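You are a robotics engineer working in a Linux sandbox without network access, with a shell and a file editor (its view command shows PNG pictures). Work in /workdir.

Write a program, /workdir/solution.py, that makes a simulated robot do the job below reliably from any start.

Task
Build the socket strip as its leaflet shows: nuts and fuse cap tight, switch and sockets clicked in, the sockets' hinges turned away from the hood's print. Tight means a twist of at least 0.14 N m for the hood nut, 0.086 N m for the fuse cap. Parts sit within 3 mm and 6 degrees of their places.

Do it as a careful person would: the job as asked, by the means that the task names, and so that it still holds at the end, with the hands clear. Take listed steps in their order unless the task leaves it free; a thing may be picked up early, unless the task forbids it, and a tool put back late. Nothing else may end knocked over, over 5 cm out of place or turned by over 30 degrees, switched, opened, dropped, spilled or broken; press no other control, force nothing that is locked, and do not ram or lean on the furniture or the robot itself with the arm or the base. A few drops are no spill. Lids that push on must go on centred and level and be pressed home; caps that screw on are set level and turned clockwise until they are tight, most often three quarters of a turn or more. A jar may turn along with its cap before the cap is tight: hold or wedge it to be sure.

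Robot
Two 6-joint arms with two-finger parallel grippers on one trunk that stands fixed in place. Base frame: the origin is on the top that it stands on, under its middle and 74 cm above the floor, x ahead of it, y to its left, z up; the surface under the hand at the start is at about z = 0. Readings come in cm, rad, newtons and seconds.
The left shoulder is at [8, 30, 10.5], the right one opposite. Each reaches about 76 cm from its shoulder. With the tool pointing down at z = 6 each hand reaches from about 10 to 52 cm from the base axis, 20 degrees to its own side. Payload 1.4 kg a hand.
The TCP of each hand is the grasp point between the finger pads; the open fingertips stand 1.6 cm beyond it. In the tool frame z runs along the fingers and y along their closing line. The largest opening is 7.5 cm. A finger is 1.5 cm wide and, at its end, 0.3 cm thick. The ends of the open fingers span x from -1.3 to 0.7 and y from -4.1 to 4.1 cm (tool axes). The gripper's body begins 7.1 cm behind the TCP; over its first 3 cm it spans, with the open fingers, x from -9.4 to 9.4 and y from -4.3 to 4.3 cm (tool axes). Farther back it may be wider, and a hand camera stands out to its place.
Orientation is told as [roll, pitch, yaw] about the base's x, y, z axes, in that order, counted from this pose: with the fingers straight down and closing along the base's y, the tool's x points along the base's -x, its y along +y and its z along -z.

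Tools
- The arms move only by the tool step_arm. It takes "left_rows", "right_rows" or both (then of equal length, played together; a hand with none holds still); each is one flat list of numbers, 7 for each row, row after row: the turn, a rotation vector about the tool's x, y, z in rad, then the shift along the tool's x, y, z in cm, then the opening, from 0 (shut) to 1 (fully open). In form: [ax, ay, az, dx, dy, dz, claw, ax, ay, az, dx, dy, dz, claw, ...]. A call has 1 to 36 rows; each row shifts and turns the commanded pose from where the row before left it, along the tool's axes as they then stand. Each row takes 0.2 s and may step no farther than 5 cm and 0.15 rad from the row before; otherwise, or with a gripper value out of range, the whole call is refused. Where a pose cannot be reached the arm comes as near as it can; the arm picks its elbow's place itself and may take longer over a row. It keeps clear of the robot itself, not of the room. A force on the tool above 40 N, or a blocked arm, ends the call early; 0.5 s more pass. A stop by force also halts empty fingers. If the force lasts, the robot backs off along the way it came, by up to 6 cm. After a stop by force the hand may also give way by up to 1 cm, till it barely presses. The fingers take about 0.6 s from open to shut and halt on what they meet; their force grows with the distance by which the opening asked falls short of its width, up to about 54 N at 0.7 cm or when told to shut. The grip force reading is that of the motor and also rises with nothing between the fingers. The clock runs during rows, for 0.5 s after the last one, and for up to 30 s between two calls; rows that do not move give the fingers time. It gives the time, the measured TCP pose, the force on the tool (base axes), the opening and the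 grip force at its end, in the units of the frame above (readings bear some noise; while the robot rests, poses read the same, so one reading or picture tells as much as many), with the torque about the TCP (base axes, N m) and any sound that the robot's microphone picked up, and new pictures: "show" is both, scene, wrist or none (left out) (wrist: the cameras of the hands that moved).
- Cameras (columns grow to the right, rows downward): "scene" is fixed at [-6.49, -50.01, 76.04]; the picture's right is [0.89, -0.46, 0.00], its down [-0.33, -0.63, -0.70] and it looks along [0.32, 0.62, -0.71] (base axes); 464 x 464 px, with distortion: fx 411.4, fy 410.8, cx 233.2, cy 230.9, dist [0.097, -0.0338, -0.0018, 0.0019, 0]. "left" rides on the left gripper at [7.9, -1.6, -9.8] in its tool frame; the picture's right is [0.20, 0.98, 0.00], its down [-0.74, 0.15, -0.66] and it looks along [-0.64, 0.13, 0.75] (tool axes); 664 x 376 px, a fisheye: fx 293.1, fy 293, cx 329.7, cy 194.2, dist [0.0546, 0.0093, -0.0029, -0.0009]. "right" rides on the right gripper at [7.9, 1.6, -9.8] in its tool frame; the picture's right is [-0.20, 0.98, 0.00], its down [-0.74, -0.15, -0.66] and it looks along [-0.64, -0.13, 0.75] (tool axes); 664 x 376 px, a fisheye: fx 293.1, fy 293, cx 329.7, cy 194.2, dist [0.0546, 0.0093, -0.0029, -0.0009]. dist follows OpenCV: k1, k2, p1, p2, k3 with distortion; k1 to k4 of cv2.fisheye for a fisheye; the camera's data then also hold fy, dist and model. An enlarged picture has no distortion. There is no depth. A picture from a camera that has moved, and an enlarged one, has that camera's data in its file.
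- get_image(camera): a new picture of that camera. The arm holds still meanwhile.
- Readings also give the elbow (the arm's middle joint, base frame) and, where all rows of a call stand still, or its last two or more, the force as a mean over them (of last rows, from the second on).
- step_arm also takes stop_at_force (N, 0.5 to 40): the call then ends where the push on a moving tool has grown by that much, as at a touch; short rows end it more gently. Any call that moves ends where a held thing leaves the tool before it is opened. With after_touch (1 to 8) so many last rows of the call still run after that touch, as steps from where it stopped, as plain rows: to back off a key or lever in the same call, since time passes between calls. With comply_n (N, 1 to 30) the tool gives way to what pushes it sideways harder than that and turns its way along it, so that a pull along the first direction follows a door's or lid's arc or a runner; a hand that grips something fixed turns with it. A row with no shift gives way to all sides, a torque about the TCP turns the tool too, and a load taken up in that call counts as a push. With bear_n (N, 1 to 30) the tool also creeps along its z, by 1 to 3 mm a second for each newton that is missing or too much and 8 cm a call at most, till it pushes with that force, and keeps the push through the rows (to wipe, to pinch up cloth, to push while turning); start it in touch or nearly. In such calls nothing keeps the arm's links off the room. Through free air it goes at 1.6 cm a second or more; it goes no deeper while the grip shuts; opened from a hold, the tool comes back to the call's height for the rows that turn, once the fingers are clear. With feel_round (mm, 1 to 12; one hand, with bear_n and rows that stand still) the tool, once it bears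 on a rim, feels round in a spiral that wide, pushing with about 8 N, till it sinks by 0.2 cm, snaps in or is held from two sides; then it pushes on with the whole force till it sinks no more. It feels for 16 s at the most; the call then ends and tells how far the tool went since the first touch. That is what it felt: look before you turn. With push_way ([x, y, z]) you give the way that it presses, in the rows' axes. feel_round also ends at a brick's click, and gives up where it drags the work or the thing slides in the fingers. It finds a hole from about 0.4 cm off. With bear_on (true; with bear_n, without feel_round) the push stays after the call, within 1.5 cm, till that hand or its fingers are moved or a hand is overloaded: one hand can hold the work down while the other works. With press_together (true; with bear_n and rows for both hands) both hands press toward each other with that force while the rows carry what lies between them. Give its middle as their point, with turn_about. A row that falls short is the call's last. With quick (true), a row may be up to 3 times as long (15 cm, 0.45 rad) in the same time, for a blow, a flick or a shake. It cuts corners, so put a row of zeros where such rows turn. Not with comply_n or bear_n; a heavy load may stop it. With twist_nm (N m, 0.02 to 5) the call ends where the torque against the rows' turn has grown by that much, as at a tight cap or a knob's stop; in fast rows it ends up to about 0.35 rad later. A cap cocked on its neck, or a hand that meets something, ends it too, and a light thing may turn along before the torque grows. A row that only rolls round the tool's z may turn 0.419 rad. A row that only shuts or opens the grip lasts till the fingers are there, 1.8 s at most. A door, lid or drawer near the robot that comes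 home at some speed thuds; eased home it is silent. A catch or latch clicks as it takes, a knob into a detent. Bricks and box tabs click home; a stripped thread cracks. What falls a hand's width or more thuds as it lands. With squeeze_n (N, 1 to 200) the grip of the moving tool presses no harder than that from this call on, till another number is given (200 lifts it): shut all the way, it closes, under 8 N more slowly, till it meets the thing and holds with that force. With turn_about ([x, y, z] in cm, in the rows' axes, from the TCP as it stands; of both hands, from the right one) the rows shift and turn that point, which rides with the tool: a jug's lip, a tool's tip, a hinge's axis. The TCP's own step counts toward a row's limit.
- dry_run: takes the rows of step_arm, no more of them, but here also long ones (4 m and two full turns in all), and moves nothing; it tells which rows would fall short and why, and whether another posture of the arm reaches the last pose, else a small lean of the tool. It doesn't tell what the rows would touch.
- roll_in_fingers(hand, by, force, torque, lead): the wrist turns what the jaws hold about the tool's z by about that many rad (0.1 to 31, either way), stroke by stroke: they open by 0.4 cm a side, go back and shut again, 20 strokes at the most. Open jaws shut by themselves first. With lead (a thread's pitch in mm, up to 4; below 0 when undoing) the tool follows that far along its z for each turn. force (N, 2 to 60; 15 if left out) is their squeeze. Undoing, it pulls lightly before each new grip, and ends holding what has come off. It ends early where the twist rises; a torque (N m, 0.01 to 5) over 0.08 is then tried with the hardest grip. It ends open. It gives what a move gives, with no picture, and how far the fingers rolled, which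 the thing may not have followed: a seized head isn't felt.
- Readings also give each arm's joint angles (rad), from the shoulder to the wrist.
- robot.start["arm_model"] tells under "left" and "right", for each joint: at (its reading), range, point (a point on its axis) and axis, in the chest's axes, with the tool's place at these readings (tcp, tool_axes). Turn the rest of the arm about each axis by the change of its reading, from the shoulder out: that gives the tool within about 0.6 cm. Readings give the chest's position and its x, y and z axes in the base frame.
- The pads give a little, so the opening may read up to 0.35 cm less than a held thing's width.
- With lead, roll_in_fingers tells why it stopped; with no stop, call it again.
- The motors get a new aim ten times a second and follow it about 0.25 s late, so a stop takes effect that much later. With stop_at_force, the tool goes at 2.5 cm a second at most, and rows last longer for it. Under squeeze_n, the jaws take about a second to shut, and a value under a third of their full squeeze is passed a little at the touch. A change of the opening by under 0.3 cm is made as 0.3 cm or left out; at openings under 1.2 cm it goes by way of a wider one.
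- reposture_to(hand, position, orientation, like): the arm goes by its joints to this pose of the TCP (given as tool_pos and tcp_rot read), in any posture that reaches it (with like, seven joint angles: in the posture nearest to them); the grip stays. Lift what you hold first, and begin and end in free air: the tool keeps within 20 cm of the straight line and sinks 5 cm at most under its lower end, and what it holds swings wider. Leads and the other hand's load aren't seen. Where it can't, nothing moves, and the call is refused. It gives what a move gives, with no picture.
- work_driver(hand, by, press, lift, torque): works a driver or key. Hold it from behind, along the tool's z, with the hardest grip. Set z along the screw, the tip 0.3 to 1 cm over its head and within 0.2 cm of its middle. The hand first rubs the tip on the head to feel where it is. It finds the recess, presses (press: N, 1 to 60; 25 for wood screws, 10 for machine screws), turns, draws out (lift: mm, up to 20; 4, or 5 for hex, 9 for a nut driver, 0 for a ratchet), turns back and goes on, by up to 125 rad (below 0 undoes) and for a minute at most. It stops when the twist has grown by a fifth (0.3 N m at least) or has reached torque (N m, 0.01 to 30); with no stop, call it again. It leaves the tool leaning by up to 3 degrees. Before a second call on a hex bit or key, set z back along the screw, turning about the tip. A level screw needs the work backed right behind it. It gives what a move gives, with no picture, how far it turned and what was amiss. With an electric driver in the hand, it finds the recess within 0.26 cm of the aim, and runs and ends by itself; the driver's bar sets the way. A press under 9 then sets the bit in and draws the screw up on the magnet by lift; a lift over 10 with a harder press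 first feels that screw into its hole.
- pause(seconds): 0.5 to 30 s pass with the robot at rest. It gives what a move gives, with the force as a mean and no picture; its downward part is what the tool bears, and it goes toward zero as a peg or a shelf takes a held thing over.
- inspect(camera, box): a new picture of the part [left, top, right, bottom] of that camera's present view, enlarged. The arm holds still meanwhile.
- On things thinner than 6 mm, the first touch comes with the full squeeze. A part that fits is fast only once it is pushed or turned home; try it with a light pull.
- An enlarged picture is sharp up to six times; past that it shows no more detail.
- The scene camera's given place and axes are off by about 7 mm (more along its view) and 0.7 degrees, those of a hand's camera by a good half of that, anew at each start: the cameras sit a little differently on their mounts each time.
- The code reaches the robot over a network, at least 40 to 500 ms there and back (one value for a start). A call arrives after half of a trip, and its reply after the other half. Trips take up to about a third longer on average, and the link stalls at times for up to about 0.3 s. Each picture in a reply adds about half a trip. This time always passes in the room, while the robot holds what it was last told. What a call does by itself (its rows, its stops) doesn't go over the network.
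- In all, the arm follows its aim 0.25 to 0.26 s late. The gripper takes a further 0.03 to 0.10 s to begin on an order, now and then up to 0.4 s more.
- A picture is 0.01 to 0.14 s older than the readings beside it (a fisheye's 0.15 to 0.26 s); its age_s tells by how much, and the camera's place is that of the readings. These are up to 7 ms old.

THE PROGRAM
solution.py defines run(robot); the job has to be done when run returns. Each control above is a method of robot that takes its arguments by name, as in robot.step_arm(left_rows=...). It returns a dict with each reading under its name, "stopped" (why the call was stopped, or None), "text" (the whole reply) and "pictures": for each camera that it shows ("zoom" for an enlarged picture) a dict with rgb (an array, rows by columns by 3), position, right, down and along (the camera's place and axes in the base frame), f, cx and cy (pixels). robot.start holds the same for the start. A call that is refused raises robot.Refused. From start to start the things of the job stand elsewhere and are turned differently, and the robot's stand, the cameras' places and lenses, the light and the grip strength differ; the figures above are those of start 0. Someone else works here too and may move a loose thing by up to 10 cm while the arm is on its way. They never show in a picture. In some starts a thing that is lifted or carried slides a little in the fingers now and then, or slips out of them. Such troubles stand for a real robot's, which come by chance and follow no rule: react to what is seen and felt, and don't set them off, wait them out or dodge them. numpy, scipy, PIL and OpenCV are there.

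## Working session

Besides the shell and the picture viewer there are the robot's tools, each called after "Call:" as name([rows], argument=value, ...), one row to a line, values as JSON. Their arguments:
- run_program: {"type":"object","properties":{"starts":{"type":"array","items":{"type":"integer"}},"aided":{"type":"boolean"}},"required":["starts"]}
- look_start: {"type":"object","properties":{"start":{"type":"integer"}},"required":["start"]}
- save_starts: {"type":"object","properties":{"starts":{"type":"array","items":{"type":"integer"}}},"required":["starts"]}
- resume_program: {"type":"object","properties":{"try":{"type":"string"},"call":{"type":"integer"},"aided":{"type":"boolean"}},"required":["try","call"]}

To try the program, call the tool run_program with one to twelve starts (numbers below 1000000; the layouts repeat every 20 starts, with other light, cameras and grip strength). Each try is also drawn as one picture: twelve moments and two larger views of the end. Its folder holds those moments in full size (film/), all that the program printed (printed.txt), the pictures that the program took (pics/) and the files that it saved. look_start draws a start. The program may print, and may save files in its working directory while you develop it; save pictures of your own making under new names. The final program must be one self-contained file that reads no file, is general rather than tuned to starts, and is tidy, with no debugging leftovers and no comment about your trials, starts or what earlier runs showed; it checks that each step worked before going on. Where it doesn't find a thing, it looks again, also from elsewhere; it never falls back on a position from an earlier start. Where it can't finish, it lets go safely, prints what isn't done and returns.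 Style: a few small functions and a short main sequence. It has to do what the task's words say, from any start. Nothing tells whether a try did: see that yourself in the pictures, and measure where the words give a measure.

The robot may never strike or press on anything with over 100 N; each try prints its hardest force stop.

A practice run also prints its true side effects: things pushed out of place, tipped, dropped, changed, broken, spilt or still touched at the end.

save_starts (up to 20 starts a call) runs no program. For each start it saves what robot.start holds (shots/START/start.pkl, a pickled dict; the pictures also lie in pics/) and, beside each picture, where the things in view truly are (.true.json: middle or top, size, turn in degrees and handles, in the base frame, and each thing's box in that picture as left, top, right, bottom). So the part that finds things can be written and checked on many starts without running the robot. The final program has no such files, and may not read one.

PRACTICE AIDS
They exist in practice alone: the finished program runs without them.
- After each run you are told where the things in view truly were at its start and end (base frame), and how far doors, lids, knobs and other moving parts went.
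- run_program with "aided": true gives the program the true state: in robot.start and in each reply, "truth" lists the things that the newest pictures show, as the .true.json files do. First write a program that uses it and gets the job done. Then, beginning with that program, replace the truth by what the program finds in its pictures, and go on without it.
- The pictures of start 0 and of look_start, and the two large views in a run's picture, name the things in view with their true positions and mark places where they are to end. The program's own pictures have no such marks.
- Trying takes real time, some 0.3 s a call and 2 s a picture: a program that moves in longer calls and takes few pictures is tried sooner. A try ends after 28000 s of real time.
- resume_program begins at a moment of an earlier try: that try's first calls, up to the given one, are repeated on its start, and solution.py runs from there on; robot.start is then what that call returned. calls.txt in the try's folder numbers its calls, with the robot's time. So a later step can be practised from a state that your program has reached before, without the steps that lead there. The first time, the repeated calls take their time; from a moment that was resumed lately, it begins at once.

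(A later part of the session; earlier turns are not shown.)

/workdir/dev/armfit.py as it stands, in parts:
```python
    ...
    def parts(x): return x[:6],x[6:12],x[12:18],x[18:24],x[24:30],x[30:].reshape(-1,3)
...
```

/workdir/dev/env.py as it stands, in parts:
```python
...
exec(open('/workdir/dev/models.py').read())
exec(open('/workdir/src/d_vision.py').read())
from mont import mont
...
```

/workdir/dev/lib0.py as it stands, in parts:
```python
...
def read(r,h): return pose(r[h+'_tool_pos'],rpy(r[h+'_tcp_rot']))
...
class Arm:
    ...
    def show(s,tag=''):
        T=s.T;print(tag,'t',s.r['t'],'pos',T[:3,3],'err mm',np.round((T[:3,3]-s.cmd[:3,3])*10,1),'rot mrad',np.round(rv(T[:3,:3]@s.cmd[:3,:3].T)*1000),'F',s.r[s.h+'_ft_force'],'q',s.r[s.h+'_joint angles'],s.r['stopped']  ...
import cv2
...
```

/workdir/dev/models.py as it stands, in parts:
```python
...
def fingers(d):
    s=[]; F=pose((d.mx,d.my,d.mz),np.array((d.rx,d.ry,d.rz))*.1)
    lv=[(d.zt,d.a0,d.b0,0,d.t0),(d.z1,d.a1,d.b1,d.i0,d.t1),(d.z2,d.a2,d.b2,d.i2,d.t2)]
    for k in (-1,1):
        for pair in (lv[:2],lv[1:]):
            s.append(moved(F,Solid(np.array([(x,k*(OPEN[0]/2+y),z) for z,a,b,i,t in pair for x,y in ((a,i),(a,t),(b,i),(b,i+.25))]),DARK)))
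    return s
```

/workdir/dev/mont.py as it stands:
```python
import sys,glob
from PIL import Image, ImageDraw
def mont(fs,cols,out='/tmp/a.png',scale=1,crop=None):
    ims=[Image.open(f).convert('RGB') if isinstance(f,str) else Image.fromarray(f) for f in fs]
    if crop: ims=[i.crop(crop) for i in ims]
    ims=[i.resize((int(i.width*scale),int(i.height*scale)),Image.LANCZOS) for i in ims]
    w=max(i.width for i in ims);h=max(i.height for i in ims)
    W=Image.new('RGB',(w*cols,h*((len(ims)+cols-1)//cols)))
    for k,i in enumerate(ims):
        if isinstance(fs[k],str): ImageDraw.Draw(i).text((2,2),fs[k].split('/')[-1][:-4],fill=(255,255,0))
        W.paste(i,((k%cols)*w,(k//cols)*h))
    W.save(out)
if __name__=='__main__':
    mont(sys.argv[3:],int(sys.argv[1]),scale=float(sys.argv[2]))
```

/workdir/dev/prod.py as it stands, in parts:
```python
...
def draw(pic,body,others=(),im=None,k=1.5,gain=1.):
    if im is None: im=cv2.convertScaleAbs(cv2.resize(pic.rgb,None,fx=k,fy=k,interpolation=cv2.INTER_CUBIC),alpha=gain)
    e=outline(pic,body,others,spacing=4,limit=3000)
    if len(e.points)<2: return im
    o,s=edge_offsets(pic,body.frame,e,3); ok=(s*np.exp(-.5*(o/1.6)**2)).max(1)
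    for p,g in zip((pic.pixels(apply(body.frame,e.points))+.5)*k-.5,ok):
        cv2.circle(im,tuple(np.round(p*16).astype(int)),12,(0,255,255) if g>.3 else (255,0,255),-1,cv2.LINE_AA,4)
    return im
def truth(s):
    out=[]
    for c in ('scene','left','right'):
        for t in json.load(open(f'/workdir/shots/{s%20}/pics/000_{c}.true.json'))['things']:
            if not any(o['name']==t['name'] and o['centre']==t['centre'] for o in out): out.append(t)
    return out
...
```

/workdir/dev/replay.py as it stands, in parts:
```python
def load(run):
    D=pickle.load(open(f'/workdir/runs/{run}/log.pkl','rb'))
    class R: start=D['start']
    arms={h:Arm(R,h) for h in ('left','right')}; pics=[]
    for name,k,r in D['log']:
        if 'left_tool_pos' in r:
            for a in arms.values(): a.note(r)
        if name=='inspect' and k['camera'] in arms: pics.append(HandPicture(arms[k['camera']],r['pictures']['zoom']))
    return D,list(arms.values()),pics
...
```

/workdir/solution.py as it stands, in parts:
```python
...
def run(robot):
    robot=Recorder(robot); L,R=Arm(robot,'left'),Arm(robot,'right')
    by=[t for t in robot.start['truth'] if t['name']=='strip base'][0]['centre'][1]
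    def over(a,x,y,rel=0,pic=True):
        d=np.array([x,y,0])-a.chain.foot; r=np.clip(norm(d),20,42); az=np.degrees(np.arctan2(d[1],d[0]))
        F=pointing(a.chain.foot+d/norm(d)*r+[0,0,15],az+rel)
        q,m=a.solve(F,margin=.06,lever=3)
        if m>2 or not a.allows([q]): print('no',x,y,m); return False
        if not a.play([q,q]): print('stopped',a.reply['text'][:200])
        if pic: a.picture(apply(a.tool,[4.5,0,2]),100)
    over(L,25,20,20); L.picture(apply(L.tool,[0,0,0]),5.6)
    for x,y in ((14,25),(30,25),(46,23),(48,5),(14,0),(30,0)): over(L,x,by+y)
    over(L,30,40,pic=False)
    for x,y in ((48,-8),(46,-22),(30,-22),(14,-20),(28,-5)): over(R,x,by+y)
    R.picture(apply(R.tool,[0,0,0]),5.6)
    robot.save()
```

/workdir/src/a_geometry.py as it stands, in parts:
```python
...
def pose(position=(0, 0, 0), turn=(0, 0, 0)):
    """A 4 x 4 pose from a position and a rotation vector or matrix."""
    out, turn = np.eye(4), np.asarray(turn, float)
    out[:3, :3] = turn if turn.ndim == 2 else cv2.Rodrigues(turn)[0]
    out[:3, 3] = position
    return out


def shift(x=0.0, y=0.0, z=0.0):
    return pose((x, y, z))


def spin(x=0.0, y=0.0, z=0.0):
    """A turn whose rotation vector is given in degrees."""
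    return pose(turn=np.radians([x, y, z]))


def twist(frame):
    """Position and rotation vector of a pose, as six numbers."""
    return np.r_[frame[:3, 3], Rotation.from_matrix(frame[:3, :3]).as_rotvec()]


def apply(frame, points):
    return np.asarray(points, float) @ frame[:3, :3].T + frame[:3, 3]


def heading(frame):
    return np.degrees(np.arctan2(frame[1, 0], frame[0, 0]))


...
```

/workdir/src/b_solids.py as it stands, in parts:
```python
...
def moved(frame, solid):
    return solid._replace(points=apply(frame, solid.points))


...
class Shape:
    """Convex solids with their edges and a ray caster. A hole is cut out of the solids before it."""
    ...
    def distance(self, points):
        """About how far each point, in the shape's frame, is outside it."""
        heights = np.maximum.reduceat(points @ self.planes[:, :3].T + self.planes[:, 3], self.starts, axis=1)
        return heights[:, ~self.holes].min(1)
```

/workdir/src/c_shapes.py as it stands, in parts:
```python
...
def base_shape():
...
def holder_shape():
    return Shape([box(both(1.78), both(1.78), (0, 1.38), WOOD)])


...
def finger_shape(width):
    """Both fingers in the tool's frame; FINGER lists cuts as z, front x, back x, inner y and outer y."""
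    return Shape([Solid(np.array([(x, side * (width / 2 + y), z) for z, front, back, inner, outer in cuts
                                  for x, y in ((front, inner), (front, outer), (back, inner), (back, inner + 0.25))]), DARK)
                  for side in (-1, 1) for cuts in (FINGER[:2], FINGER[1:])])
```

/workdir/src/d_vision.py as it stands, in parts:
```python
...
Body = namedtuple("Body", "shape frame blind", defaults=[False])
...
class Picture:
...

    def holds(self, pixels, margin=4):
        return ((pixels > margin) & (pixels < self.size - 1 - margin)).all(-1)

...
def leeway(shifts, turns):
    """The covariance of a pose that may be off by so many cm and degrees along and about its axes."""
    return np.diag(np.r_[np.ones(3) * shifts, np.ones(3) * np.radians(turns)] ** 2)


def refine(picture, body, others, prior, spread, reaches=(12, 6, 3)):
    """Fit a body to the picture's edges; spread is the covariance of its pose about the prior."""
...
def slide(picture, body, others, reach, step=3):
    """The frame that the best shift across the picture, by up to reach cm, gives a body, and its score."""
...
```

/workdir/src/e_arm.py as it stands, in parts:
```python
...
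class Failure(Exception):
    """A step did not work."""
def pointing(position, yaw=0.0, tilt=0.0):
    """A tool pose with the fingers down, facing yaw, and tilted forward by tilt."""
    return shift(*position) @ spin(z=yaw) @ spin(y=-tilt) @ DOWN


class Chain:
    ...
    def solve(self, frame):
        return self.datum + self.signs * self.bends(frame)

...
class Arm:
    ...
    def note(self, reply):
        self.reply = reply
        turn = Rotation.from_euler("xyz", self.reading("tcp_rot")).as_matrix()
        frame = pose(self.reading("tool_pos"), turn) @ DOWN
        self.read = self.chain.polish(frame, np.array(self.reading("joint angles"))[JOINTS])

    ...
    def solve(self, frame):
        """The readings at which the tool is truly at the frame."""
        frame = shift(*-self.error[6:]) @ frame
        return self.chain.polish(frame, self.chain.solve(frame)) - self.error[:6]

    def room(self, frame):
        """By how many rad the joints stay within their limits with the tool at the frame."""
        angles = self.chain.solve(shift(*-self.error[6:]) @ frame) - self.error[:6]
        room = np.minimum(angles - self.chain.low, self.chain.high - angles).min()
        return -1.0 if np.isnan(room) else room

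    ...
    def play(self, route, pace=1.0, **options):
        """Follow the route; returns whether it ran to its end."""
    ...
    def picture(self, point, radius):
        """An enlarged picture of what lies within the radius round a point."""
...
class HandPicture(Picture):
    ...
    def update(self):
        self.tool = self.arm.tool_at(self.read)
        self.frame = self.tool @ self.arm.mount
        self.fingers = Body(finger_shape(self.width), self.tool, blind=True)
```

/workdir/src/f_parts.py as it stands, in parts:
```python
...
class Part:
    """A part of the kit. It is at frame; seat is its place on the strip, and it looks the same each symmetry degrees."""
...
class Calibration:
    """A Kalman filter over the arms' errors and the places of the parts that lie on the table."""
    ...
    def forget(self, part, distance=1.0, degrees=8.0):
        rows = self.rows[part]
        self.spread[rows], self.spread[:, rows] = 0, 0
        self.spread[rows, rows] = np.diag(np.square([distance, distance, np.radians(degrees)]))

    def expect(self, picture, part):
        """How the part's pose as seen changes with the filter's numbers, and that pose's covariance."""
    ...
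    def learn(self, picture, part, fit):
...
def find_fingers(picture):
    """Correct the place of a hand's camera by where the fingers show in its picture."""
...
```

```bash
cd /workdir; cat > src/g_scene.py <<'EOF'
# ---------------------------------------------------------------- looking


class Scene:
    """What is known of the arms and the parts. Parts that are seated become one shape with the strip."""

    def __init__(self, robot):
        self.robot = robot
        self.arms = [Arm(robot, hand) for hand in ("left", "right")]
        self.strip, self.holder = Part("base", base_shape(), 360), Part("holder", holder_shape(), 90)
        self.kit = kit()
        self.parts = [self.strip, self.holder, *self.kit]
        self.calibration = Calibration(self.arms, self.parts)
        self.seated = []

    def lying(self, but=None):
        """The parts that are known to be on the table."""
        held = [arm.load for arm in self.arms]
        return [part for part in self.parts if part.frame is not None and part is not but and part not in held]

    def seat(self, part):
        self.seated.append(part)
        part.frame = None
        solids = [moved(each.seat, solid) for each in self.seated for solid in each.shape.solids]
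        self.strip.shape = Shape(solids + base_shape().solids)

    def around(self, picture, body):
        """The bodies that may hide a body in the picture, or show behind it."""
        arm = picture.arm
        bodies = [part.body for part in self.lying()]
        if arm.load:
            bodies.append(Body(arm.load.shape, picture.tool @ arm.grip))
        low, high = picture.bounds(body)
        near = [picture.fingers]
        for other in bodies:
            first, last = picture.bounds(other)
            if other.shape is not body.shape and (first < high).all() and (last > low).all():
                near.append(other)
        return near

    def match(self, picture, body, spread):
        """Fit a body whose pose has this covariance: roughly first if it may be far off."""
        others, prior = self.around(picture, body), body.frame
        reach = 2.5 * np.sqrt(np.diag(spread)[:3].max())
        if reach > 0.6:
            body = body._replace(frame=slide(picture, body, others, min(reach, 4))[1])
        return refine(picture, body, others, prior, spread, (20, 12, 6, 3))

    def measure(self, picture, part):
        """Fit a part on the table; a good fit corrects its place and the arm's error."""
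        fit = self.match(picture, part.body, self.calibration.expect(picture, part)[1])
        seen = inv(picture.tool) @ fit.frame
        if fit.quality > GOOD:
            self.calibration.learn(picture, part, fit)
        return fit._replace(frame=picture.tool @ seen)

    def measure_load(self, picture, spread):
        """Fit the part in the hand; a good fit corrects the grip."""
        arm = picture.arm
        fit = self.match(picture, Body(arm.load.shape, picture.tool @ arm.grip), spread)
        if fit.quality > GOOD:
            arm.grip = inv(picture.tool) @ fit.frame
        return fit

    def look(self, arm, part, extra=1.5):
        return self.measure(arm.picture(part.middle, part.radius + extra), part)
EOF
python3 - <<'EOF'
p='/workdir/src/d_vision.py'; s=open(p).read()
s=s.replace('''VIVID =''','''GOOD = 0.45  # the share of a shape's edges that a picture has to bear out
VIVID =''')
s=s.replace('''    def holds(self, pixels''','''    def bounds(self, body):
        pixels = self.pixels(apply(body.frame, body.shape.points))
        return np.clip(pixels.min(0) - 20, 0, self.size), np.clip(pixels.max(0) + 20, 0, self.size)

    def holds(self, pixels''')
open(p,'w').write(s)
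EOF
cat > src/h_motion.py <<'EOF'
# ---------------------------------------------------------------- moving

CRUISE = 8.0  # the height at which fingertips and loads cross the table
ROOM = 0.04  # rad that joints keep from their limits


def lowest(arm, frame):
    """The height of the lowest point of the fingers and their load with the tool at the frame."""
    points = finger_shape(round(arm.opening, 1)).points
    if arm.load:
        points = np.vstack([points, apply(arm.grip, arm.load.shape.points)])
    return apply(frame, points)[:, 2].min()


def raised(arm, frame, height=CRUISE):
    """The frame lifted till all is above the height, and leaned outward as far as the joints need it."""
    x, y, _ = frame[:3, 3] - arm.chain.foot
    axis = np.array([y, -x, 0]) / np.hypot(x, y)
    for lean in np.radians(np.arange(0, 60, 2)):
        leaned = pose(frame[:3, 3], pose(turn=axis * lean)[:3, :3] @ frame[:3, :3])
        leaned = shift(z=max(height - lowest(arm, leaned), 0)) @ leaned
        if arm.room(leaned) > ROOM / 2:
            return leaned
    raise Failure("the arm cannot rise there")


def straight(arm, start, end, step=2.5):
    """Joint angles along the straight way between two frames."""
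    way = twist(inv(start) @ end)
    count = 1 + int(max(norm(way[:3]) / step, norm(way[3:]) / 0.14))
    route = [arm.solve(start @ pose(*np.split(way * share / count, 2))) for share in range(1, count + 1)]
    return [angles for angles in route if np.isfinite(angles).all()]


def leading(arm, route):
    """The route with its end pushed on by as much as friction keeps the joints back."""
    before = [arm.read, *route][-2]
    return [*route[:-1], route[-1] + DRAG * np.tanh((route[-1] - before) / 0.003)]


def way_to(arm, frame):
    """The route up, across the table and down to the frame."""
    up, over = raised(arm, arm.tool), raised(arm, frame)
    return [*straight(arm, arm.tool, up), arm.solve(over), *straight(arm, over, frame)]


def travel(arm, frame):
    route = leading(arm, way_to(arm, frame))
    if not arm.play([*route, route[-1]]):
        raise Failure("the arm was stopped on its way")


def move(arm, frame, step=2.5, **options):
    return arm.play(leading(arm, straight(arm, arm.tool, frame, step)), **options)


def settle(arm, frame, tolerance=0.08, tries=4):
    """Bring the tool to the frame by shaking the joints loose from their friction, more and more gently."""
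    goal = arm.solve(frame)
    for _ in range(tries):
        miss = twist(inv(frame) @ arm.tool)
        if norm(miss[:2]) < tolerance and abs(miss[2]) < 2 * tolerance and norm(miss[3:]) < 0.01:
            return
        shake = DRAG * [1, 1, -1, 1, 1, 1]
        arm.play([goal + shake * size * (-1) ** i for i, size in enumerate(np.linspace(2, 0.6, 12))] + [goal])
        arm.aim = arm.aim + 0.7 * (arm.read - goal)


def set_fingers(arm, opening, **options):
    arm.opening = opening
    arm.play([arm.aim], **options)
EOF
cat > src/i_plan.py <<'EOF'
# ---------------------------------------------------------------- choosing an arm and a grip

# In a part's frame: where the fingertips go, which way the tool faces, and the part's width between the fingers.
Hold = namedtuple("Hold", "tips yaw width")
HOLDS = {
    "bar": [Hold((0, 0, 0.3), yaw, 0.6) for yaw in (0, 180)],
    "gland": [Hold((-2.05, 0, 0.7), 0, 2.77), Hold((-1.5, 0, 0.75), 180, 2.77)],
    "block": [Hold((0, 0, 0.65), yaw, 1.8 if yaw % 180 else 3.8) for yaw in range(0, 360, 90)],
    "hood": [Hold((0, 0, 1.6), yaw, 6) for yaw in (0, 180)],
    "nut": [Hold((0, 0, 0.25), yaw, 2.14) for yaw in range(0, 360, 20)],
    "fuse": [Hold((0, 0, 2.1), yaw, 0.6) for yaw in range(0, 360, 20)],
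    "cap": [Hold((0, 0, 0.55), yaw, 1.94) for yaw in range(0, 360, 20)],
    "switch": [Hold((0, 0, 1.3), yaw, 3.3) for yaw in (0, 180)],
    "socket": [Hold((0, 0, 2.62), yaw, 4.35) for yaw in (90, 270)],
}


def tool_for(hold, tilt):
    """The tool's pose in the part's frame."""
    return pointing(hold.tips, hold.yaw, tilt) @ shift(z=-FINGERTIP - 0.5 * abs(np.sin(np.radians(tilt))))
EOF
cat > dev/harness.py <<'EOF'
# dev helpers for runs: exec after prod.py
KIND={'strip base':'base','brown bus bar':'brown bar','green bus bar':'green bar','blue bus bar':'blue bar','terminal block':'block','strip gland':'gland','strip hood':'hood','cartridge fuse':'fuse','hood nut':'nut','snap-in socket':'socket','rocker switch':'switch','fuse cap':'cap'}
def part_frame(t):
    n=KIND[t['name']]; F=shift(*t['centre'][:2])@spin(z=t['yaw'])
    if n=='gland': F=F@spin(z=90)@shift(x=1.31)
    if n=='fuse': F=F@shift(z=.4)
    return F
def aided(scene,things):
    for t in things:
        if t['name'] in KIND:
            for p in scene.parts:
                if p.name==KIND[t['name']] and p.frame is None:
                    p.frame=part_frame(t); scene.calibration.forget(p,.3,3); break
class Tap:
    """wraps the robot: counts and logs calls"""
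    def __init__(s,robot,first=0): s.robot=robot; s.start=robot.start; s.Refused=robot.Refused; s.n=first; s.log=[]; s.f=open('trace.txt','w')
    def __getattr__(s,name):
        f=getattr(s.robot,name)
        def call(**k):
            r=f(**k); s.n+=1; s.log.append((s.n,name,k,dict(r)))
            if name not in('inspect','dry_run'):
                keep=[l for l in r['text'].split('\n') if not re.match(r'(t|left_\w+|right_\w+|(left|right)_joint angles|chest \w+|truth):',l)]
                h='left' if 'left_rows' in k or k.get('hand')=='left' else 'right'
                o={a:(len(b)//7 if 'rows' in a else b) for a,b in k.items()}
                s.say(name,o,'t',r.get('t'),r.get(h+'_tool_pos'),'F',r.get(h+'_ft_force'),'w',r.get(h+'_gripper_width'),' | '.join(keep)[:600])
            return r
        return call
    def say(s,*a): print(f'[{s.n}]',*a,file=s.f,flush=True)
    def save(s,**extra): pickle.dump(dict(start=dict(s.start),log=s.log,**extra),open('log.pkl','wb'))
import re
def state(scene):
    P=scene.parts; C=scene.calibration
    return dict(start=scene.first,arms=[dict(error=a.error,mount=a.mount,aim=a.aim,opening=a.opening,grip=a.grip,load=P.index(a.load) if a.load else None) for a in scene.arms],
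        frames=[p.frame for p in P],seats=[p.seat for p in P],seated=[P.index(p) for p in scene.seated],spread=C.spread.copy())
def checkpoint(scene,name=''):
    n=scene.robot.n; pickle.dump(state(scene),open(f'state{n}.pkl','wb')); scene.robot.say('CHECKPOINT',name)
def restore(robot,st):
    now=robot.start; robot.start=st['start']; scene=Scene(robot); scene.first=st['start']; P=scene.parts
    for a,d in zip(scene.arms,st['arms']):
        a.__dict__.update(d); a.load=P[d['load']] if d['load'] is not None else None
        if now is not None and 'left_tool_pos' in now: a.note(now)
    for p,s in zip(P,st['seats']): p.seat=s
    for i in st['seated']: scene.seat(P[i])
    for p,f in zip(P,st['frames']): p.frame=f
    scene.calibration.spread=st['spread']
    return scene
def resume(robot,run,n): return restore(Tap(robot,n),pickle.load(open(f'/workdir/runs/{run}/state{n}.pkl','rb')))
def fresh(robot):
    scene=Scene(Tap(robot)); scene.first=dict(robot.start); return scene
_match=Scene.match
def match(self,picture,body,spread):
    fit=_match(self,picture,body,spread); name=[p.name for p in self.parts if p.shape is body.shape]; name=(name or ['x'])[0].replace(' ','_')
    d=twist(inv(body.frame)@fit.frame)
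    if hasattr(self.robot,'say'):
        self.robot.say(f'  fit {name} q={fit.quality:.2f} n={fit.count} d={d[:3].round(2)} {np.degrees(d[3:]).round(1)}')
        b=body._replace(frame=fit.frame); picture.im=draw(picture,b,self.around(picture,b),getattr(picture,'im',None),k=1)
        cv2.imwrite(f'fit{self.robot.n:04d}.jpg',picture.im[...,::-1],[1,90])
    return fit
Scene.match=match
EOF
cat > /tmp/t3.py <<'EOF'
exec(open('/workdir/dev/prod.py').read()); exec(open('/workdir/dev/harness.py').read())
for s in range(20):
    class R: start=pickle.load(open(f'/workdir/shots/{s}/start.pkl','rb'))
    sc=Scene(R); aided(sc,truth(s)); L=sc.arms[0]; out=[]
    for p in sc.kit:
        if p.frame is None: out.append('?'); continue
        best='--'
        for tilt in (30,20,10,0):
          for a in sc.arms[::-1]:
            for h in HOLDS[p.kind]:
                for k in range(0,360,p.symmetry or 20):
                    G=tool_for(h,tilt)
                    if min(a.room(shift(z=2)@p.frame@G),a.room(shift(z=2)@sc.strip.frame@p.seat@spin(z=k)@G))>ROOM: best=a.hand[0]+str(tilt//10)
        out.append(best)
    print(s,sc.strip.frame[:2,3],round(heading(sc.strip.frame)),*out)
EOF
python3 /tmp/t3.py
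```

```text
0 [31.3  8.7] -88 l0 l0 l0 l0 l0 l0 l0 l0 l0 l0 l0 l0 -- r0
1 [33.9 15.4] -88 l0 l0 l0 l0 l0 l0 l0 l0 l0 l3 l0 -- r2 --
2 [33.5 14.6] -96 l0 l0 l0 l0 l0 l0 -- r0 l0 l0 l0 -- l0 r0
3 [33.1 19.3] -86 l0 l0 l0 l0 ? l0 l0 l0 l0 l0 l0 -- l0 l3
4 [31.8 21.9] -103 l0 l0 l0 l0 l0 l0 l0 l2 l0 l0 l0 -- l0 --
5 [32.6 12.3] -96 l0 l0 l0 l0 l0 l0 l0 l0 l0 l0 l1 l0 r1 --
6 [31.9 11.2] -87 l0 l0 l0 l0 l0 l0 l0 l0 l0 l0 l0 l0 l0 --
7 [32.5 13.1] -96 l0 l0 l0 l0 l0 l0 l0 l0 l0 l3 l0 l2 -- l0
8 [32.8 29.9] -90 l0 l0 l0 l0 l0 l0 l0 l0 l0 l0 l1 l0 l0 --
9 [33.6 31.6] -95 l0 l0 l0 -- l0 l0 l0 l0 l0 l0 l0 l0 l0 --
10 [31.8 11.5] -90 l0 l0 l0 l0 l0 l0 l2 l0 l0 l0 l0 r2 r1 l0
11 [31.8 11.5] -90 l0 l0 l0 l0 l0 l0 l3 r0 l0 l0 l1 l0 l1 --
12 [31.  28.4] 106 l0 l1 l0 -- l0 l0 l0 l0 l0 l0 l0 l0 -- --
13 [32.9 29.7] -87 l0 l0 l0 l0 l0 l0 l0 l0 l0 l0 l0 -- l0 l1
14 [32.6 12.3] -88 l0 l0 l0 l0 l0 l0 l0 l2 l0 l0 l0 l2 l1 --
15 [31.2 21.4] -78 l0 l0 l0 l0 l0 l0 l0 l0 l0 l0 l0 -- l0 l1
16 [30.7 11.8] -91 l0 l0 l0 l0 l2 l0 l0 l0 l0 l3 l0 l0 r1 r0
17 [34.3 21.5] -90 l0 l0 l0 l0 l0 l0 l0 ? l0 l0 l0 l1 l0 r2
18 [31.8 11.5] -90 l0 l0 l0 l0 l0 l0 -- l0 l0 l0 l0 r2 r1 r0
19 [26.6  6.3] -90 l0 l0 l0 l1 l0 l0 l0 l0 l0 l0 l0 r0 l0 --
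```

```bash
cd /workdir; cat >> src/i_plan.py <<'EOF'


Plan = namedtuple("Plan", "cost arm hold tool goal")
HOVER = 3.0


@functools.lru_cache(None)
def hand_points(width):
    """Points on the fingers, the gripper's body and the camera, in the tool's frame."""
    fingers = finger_shape(width)
    ends = fingers.points[fingers.edges[:, :2]]
    points = [ends[:, 0] + share * (ends[:, 1] - ends[:, 0]) for share in np.linspace(0, 1, 6)]
    body = itertools.product(np.linspace(-9.4, 10.5, 9), np.linspace(-4.3, 4.3, 5), (-7.1, -12))
    return np.unique(np.vstack([*points, list(body)]).round(2), axis=0)


def risk(scene, arm, part, tool, width):
    """How undesirable it is to have the open hand there: infinite if it cannot be."""
    room = min(arm.room(tool), arm.room(shift(z=HOVER) @ tool))
    if room < ROOM:
        return np.inf
    points, gap = apply(tool, hand_points(round(width, 1))), 1.0
    for other in scene.lying(but=part):
        local = apply(inv(other.frame), points)
        near = ((local > other.shape.points.min(0) - 1) & (local < other.shape.points.max(0) + 1)).all(1)
        gap = other.shape.distance(local[near]).min(initial=gap)
    return np.inf if gap < 0.05 else 0.05 / room + 10 * (1 - gap) ** 3


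def plans(scene, part, start, goals):
    """The ways to take a part from the start to one of the goals, the best first."""
    found = []
    for arm, hold, tilt in itertools.product(scene.arms, HOLDS[part.kind], (0, 10, 20, 30, -15, -30)):
        tool = tool_for(hold, tilt)
        cost = (tilt / 10) ** 2 + risk(scene, arm, part, start @ tool, min(hold.width + 1.5, WIDEST))
        if cost < np.inf:
            found += [Plan(cost + risk(scene, arm, part, goal @ tool, hold.width + 0.3), arm, hold, tool, goal)
                      for goal in goals]
    return sorted((plan for plan in found if plan.cost < np.inf), key=lambda plan: plan.cost)


def seats(scene, part):
    return [scene.strip.frame @ part.seat @ spin(z=turn) for turn in range(0, 360, part.symmetry or 30)]
EOF
cat > src/j_work.py <<'EOF'
# ---------------------------------------------------------------- picking and placing

SQUEEZE = 25


def pick(scene, part, plan):
    arm, hold = plan.arm, plan.hold
    arm.opening = min(hold.width + 1.5, WIDEST)
    travel(arm, shift(z=part.high[2] + 1.0 - hold.tips[2]) @ part.frame @ plan.tool)
    if scene.look(arm, part).quality < GOOD:
        raise Failure(f"the {part.name} is not where it was")
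    grasp = part.frame @ plan.tool
    move(arm, shift(z=0.25) @ grasp)
    settle(arm, grasp, 0.15, 2)
    set_fingers(arm, 0, squeeze_n=SQUEEZE)
    if abs(arm.width - hold.width) > 0.45:
        raise Failure(f"the fingers missed the {part.name}")
    arm.load, arm.grip = part, inv(arm.tool) @ part.frame
    move(arm, raised(arm, arm.tool))
    look_at_load(scene, arm, leeway([0.25, 0.25, 0.1], 3))


def look_at_load(scene, arm, spread):
    part = arm.load
    picture = arm.picture(apply(arm.tool @ arm.grip, (part.low + part.high) / 2), part.radius + 1.5)
    return scene.measure_load(picture, spread)


def sight(scene, arm, seat):
    """Look at the load and the strip together; returns the tool's pose that would put the load at the seat."""
    part = arm.load
    picture = arm.picture(apply(arm.tool @ arm.grip, (0, 0, 0)), max(part.radius + 2, 6))
    strip = scene.measure(picture, scene.strip)
    scene.measure_load(picture, leeway(0.1, 1.5))
    return strip.frame @ seat @ inv(arm.grip)
EOF
cat > solution.py <<'EOF'
exec(open('/workdir/dev/prod.py').read()); exec(open('/workdir/dev/harness.py').read())
def run(robot):
    scene=fresh(robot); aided(scene,robot.start['truth']); T=scene.robot; L,R=scene.arms
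    try:
        travel(L,raised(L,pointing([25,25,15],0)))
        T.say('fingers',find_fingers(L.picture(apply(L.tool,[0,0,0]),5.6)))
        for yaw,dx in ((-20,0),(-80,6)):
            travel(L,raised(L,pointing(apply(scene.strip.frame,[-dx,0,13]),yaw))); scene.look(L,scene.strip)
        checkpoint(scene,'calibrated')
        for part in scene.kit[:3]:
            plan=plans(scene,part,part.frame,seats(scene,part))[0]; arm=plan.arm; seat=inv(scene.strip.frame)@plan.goal
            T.say('PLAN',part.name,plan.cost,arm.hand,plan.hold)
            pick(scene,part,plan)
            travel(arm,shift(z=2)@scene.strip.frame@seat@inv(arm.grip))
            for dz in (1.1,.9):
                goal=sight(scene,arm,seat); settle(arm,shift(z=dz)@goal)
            def rep(tag):
                g=sight(scene,arm,seat); e=twist(inv(g@arm.grip)@arm.tool@arm.grip); T.say(tag,part.name,e[:3].round(2),np.degrees(e[3:]).round(1)); print(tag,e[:3].round(2),np.degrees(e[3:]).round(1))
            rep('hover'); checkpoint(scene,'hover')
            arm.play([arm.aim]*3,bear_n=8,feel_round=3); arm.aim=arm.read.copy(); rep('felt')
            set_fingers(arm,1.3); arm.load=None; move(arm,raised(arm,arm.tool)); scene.seat(part); scene.look(arm,scene.strip)
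    except Failure as e: print('FAIL',e)
    finally: T.save()
EOF
```

```text
(no output)
```

Call:
run_program(starts=[0,6,8], aided=true)

```text
start 0: the program ran to its end; ended at 14 s after 7 calls; force stops 0; side effects: none; picture: runs/014_start0/film.png
truly, at the start (base frame, cm): strip base middle [31.3, 8.7, 2.9], turned -88.0 degrees; brown bus bar middle [21.2, 31.3, 0.7], turned 8.0 degrees; green bus bar middle [26.9, 41.9, 0.7], turned 155.0 degrees; blue bus bar middle [12.4, -0.3, 0.7], turned -77.0 degrees; terminal block middle [38.3, 40.4, 0.8], turned 26.0 degrees; strip gland middle [19.3, -2.5, 1.2], turned -101.0 degrees; strip hood middle [40.9, 8.1, 1.9], turned -93.0 degrees; cartridge fuse middle [34.1, 32.5, 2.0], turned -70.0 degrees; hood nut middle [15.8, -17.5, 0.6], turned 98.0 degrees; hood nut middle [18.2, 16.7, 0.6], turned -29.0 degrees; snap-in socket middle [21.5, -16.2, 1.8], turned 88.0 degrees; snap-in socket middle [31.3, -14.9, 1.8], turned 122.0 degrees; snap-in socket middle [39.4, -18.5, 1.8], turned -104.0 degrees; rocker switch middle [40.7, 29.2, 1.4], turned -117.0 degrees; fuse cap middle [19.3, -8.6, 0.8], turned -79.0 degrees; rail nut middle [40.3, -30.5, 0.9], turned -90.0 degrees
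truly, at the end (base frame, cm): strip base middle [31.3, 8.7, 2.9], turned -88.0 degrees; brown bus bar middle [21.2, 31.3, 0.7], turned 8.0 degrees; green bus bar middle [26.9, 41.9, 0.7], turned 155.0 degrees; blue bus bar middle [12.4, -0.3, 0.7], turned -77.0 degrees; terminal block middle [38.3, 40.4, 0.8], turned 26.0 degrees; strip gland middle [19.3, -2.5, 1.2], turned -101.0 degrees; strip hood middle [40.9, 8.1, 1.9], turned -93.0 degrees; cartridge fuse middle [34.1, 32.5, 2.0], turned -70.0 degrees; hood nut middle [15.8, -17.5, 0.6], turned 98.0 degrees; hood nut middle [18.2, 16.7, 0.6], turned -29.0 degrees; snap-in socket middle [21.5, -16.2, 1.8], turned 88.0 degrees; snap-in socket middle [31.3, -14.9, 1.8], turned 122.0 degrees; snap-in socket middle [39.4, -18.5, 1.8], turned -104.0 degrees; rocker switch middle [40.7, 29.2, 1.4], turned -117.0 degrees; fuse cap middle [19.3, -8.6, 0.8], turned -79.0 degrees; rail nut middle [40.3, -30.5, 0.9], turned -90.0 degrees
FAIL the arm was stopped on its way

start 6: the program ran to its end; ended at 162 s after 57 calls; force stops 0; side effects: st blue is still touched; picture: runs/014_start6/film.png
truly, at the start (base frame, cm): strip base middle [31.9, 11.2, 2.9], turned -87.0 degrees; brown bus bar middle [28.0, 37.7, 0.7], turned -1.0 degrees; green bus bar middle [39.0, 40.6, 0.7], turned 88.0 degrees; blue bus bar middle [29.3, 32.2, 0.7], turned 14.0 degrees; terminal block middle [15.5, 35.4, 0.8], turned -38.0 degrees; strip gland middle [21.9, 5.5, 1.2], turned -63.0 degrees; strip hood middle [44.0, 9.6, 1.9], turned -87.0 degrees; cartridge fuse middle [52.5, 27.8, 2.0], turned -108.0 degrees; hood nut middle [19.7, 11.4, 0.6], turned -116.0 degrees; hood nut middle [15.7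, 7.1, 0.6], turned -82.0 degrees; snap-in socket middle [23.2, -12.1, 1.8], turned 94.0 degrees; snap-in socket middle [14.9, -15.2, 1.8], turned 106.0 degrees; snap-in socket middle [39.4, -12.9, 1.8], turned 83.0 degrees; rocker switch middle [21.2, 24.5, 1.4], turned -131.0 degrees; fuse cap middle [21.0, -3.8, 0.8], turned 26.0 degrees; rail nut middle [40.3, -30.5, 0.9], turned -90.0 degrees
truly, at the end (base frame, cm): strip base middle [31.0, 10.5, 2.9], turned -85.0 degrees; brown bus bar middle [29.4, 6.1, 1.3], turned -85.0 degrees; green bus bar middle [31.4, 6.2, 1.3], turned -85.0 degrees; blue bus bar middle [29.3, 32.2, 0.7], turned 14.0 degrees; terminal block middle [15.5, 35.4, 0.8], turned -38.0 degrees; strip gland middle [21.9, 5.5, 1.2], turned -63.0 degrees; strip hood middle [44.0, 9.6, 1.9], turned -87.0 degrees; cartridge fuse middle [52.5, 27.8, 2.0], turned -108.0 degrees; hood nut middle [19.7, 11.4, 0.6], turned -116.0 degrees; hood nut middle [15.7, 7.1, 0.6], turned -82.0 degrees; snap-in socket middle [23.2, -12.1, 1.8], turned 94.0 degrees; snap-in socket middle [14.9, -15.2, 1.8], turned 106.0 degrees; snap-in socket middle [39.4, -12.9, 1.8], turned 83.0 degrees; rocker switch middle [21.2, 24.5, 1.4], turned -131.0 degrees; fuse cap middle [21.0, -3.8, 0.8], turned 26.0 degrees; rail nut middle [40.3, -30.5, 0.9], turned -90.0 degrees
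hover [0.01 0.03 0.93] [-0.2 -0.1 -0.1]
felt [0.09 0.11 0.33] [ 0.9 -3.   0.4]
hover [ 0.72 -0.07  0.42] [-1.9 -0.9  0.2]
felt [ 0.75 -0.02  0.22] [ 1.2 -0.3 -0. ]
FAIL the fingers missed the blue bar

start 8: the program ran to its end; ended at 61 s after 27 calls; force stops 0; side effects: none; picture: runs/014_start8/film.png
truly, at the start (base frame, cm): strip base middle [32.8, 29.9, 2.9], turned -90.0 degrees; brown bus bar middle [31.9, 55.6, 0.7], turned 8.0 degrees; green bus bar middle [28.8, 59.5, 0.7], turned 0.0 degrees; blue bus bar middle [23.1, 50.9, 0.7], turned -5.0 degrees; terminal block middle [13.6, 41.9, 0.8], turned 116.0 degrees; strip gland middle [15.5, 26.2, 1.2], turned 17.0 degrees; strip hood middle [47.6, 30.7, 1.9], turned -90.0 degrees; cartridge fuse middle [44.1, 53.2, 2.0], turned -88.0 degrees; hood nut middle [17.5, -0.6, 0.6], turned -118.0 degrees; hood nut middle [45.6, 4.2, 0.6], turned 142.0 degrees; snap-in socket middle [12.7, 8.0, 1.8], turned -140.0 degrees; snap-in socket middle [37.7, 7.0, 1.8], turned -174.0 degrees; snap-in socket middle [21.9, 14.8, 1.8], turned 84.0 degrees; rocker switch middle [37.6, 63.5, 1.4], turned -108.0 degrees; fuse cap middle [17.7, 32.1, 0.8], turned 5.0 degrees; breaker box cover middle [45.2, -34.0, 3.8], turned -90.0 degrees
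truly, at the end (base frame, cm): strip base middle [32.6, 29.9, 2.9], turned -90.0 degrees; brown bus bar middle [30.6, 25.7, 1.0], turned -90.0 degrees; green bus bar middle [28.8, 59.5, 0.7], turned 0.0 degrees; blue bus bar middle [23.1, 50.9, 0.7], turned -5.0 degrees; terminal block middle [13.6, 41.9, 0.8], turned 116.0 degrees; strip gland middle [15.5, 26.2, 1.2], turned 17.0 degrees; strip hood middle [47.6, 30.7, 1.9], turned -90.0 degrees; cartridge fuse middle [44.1, 53.2, 2.0], turned -88.0 degrees; hood nut middle [17.5, -0.6, 0.6], turned -118.0 degrees; hood nut middle [45.6, 4.2, 0.6], turned 142.0 degrees; snap-in socket middle [12.7, 8.0, 1.8], turned -140.0 degrees; snap-in socket middle [37.7, 7.0, 1.8], turned -174.0 degrees; snap-in socket middle [21.9, 14.8, 1.8], turned 84.0 degrees; rocker switch middle [37.6, 63.5, 1.4], turned -108.0 degrees; fuse cap middle [17.7, 32.1, 0.8], turned 5.0 degrees; breaker box cover middle [45.2, -34.0, 3.8], turned -90.0 degrees
hover [0.01 0.03 0.94] [ 0.1 -0.2  0.1]
felt [-0.03  0.03 -0.23] [-1.   0.9  0.1]
FAIL the green bar is not where it was
```

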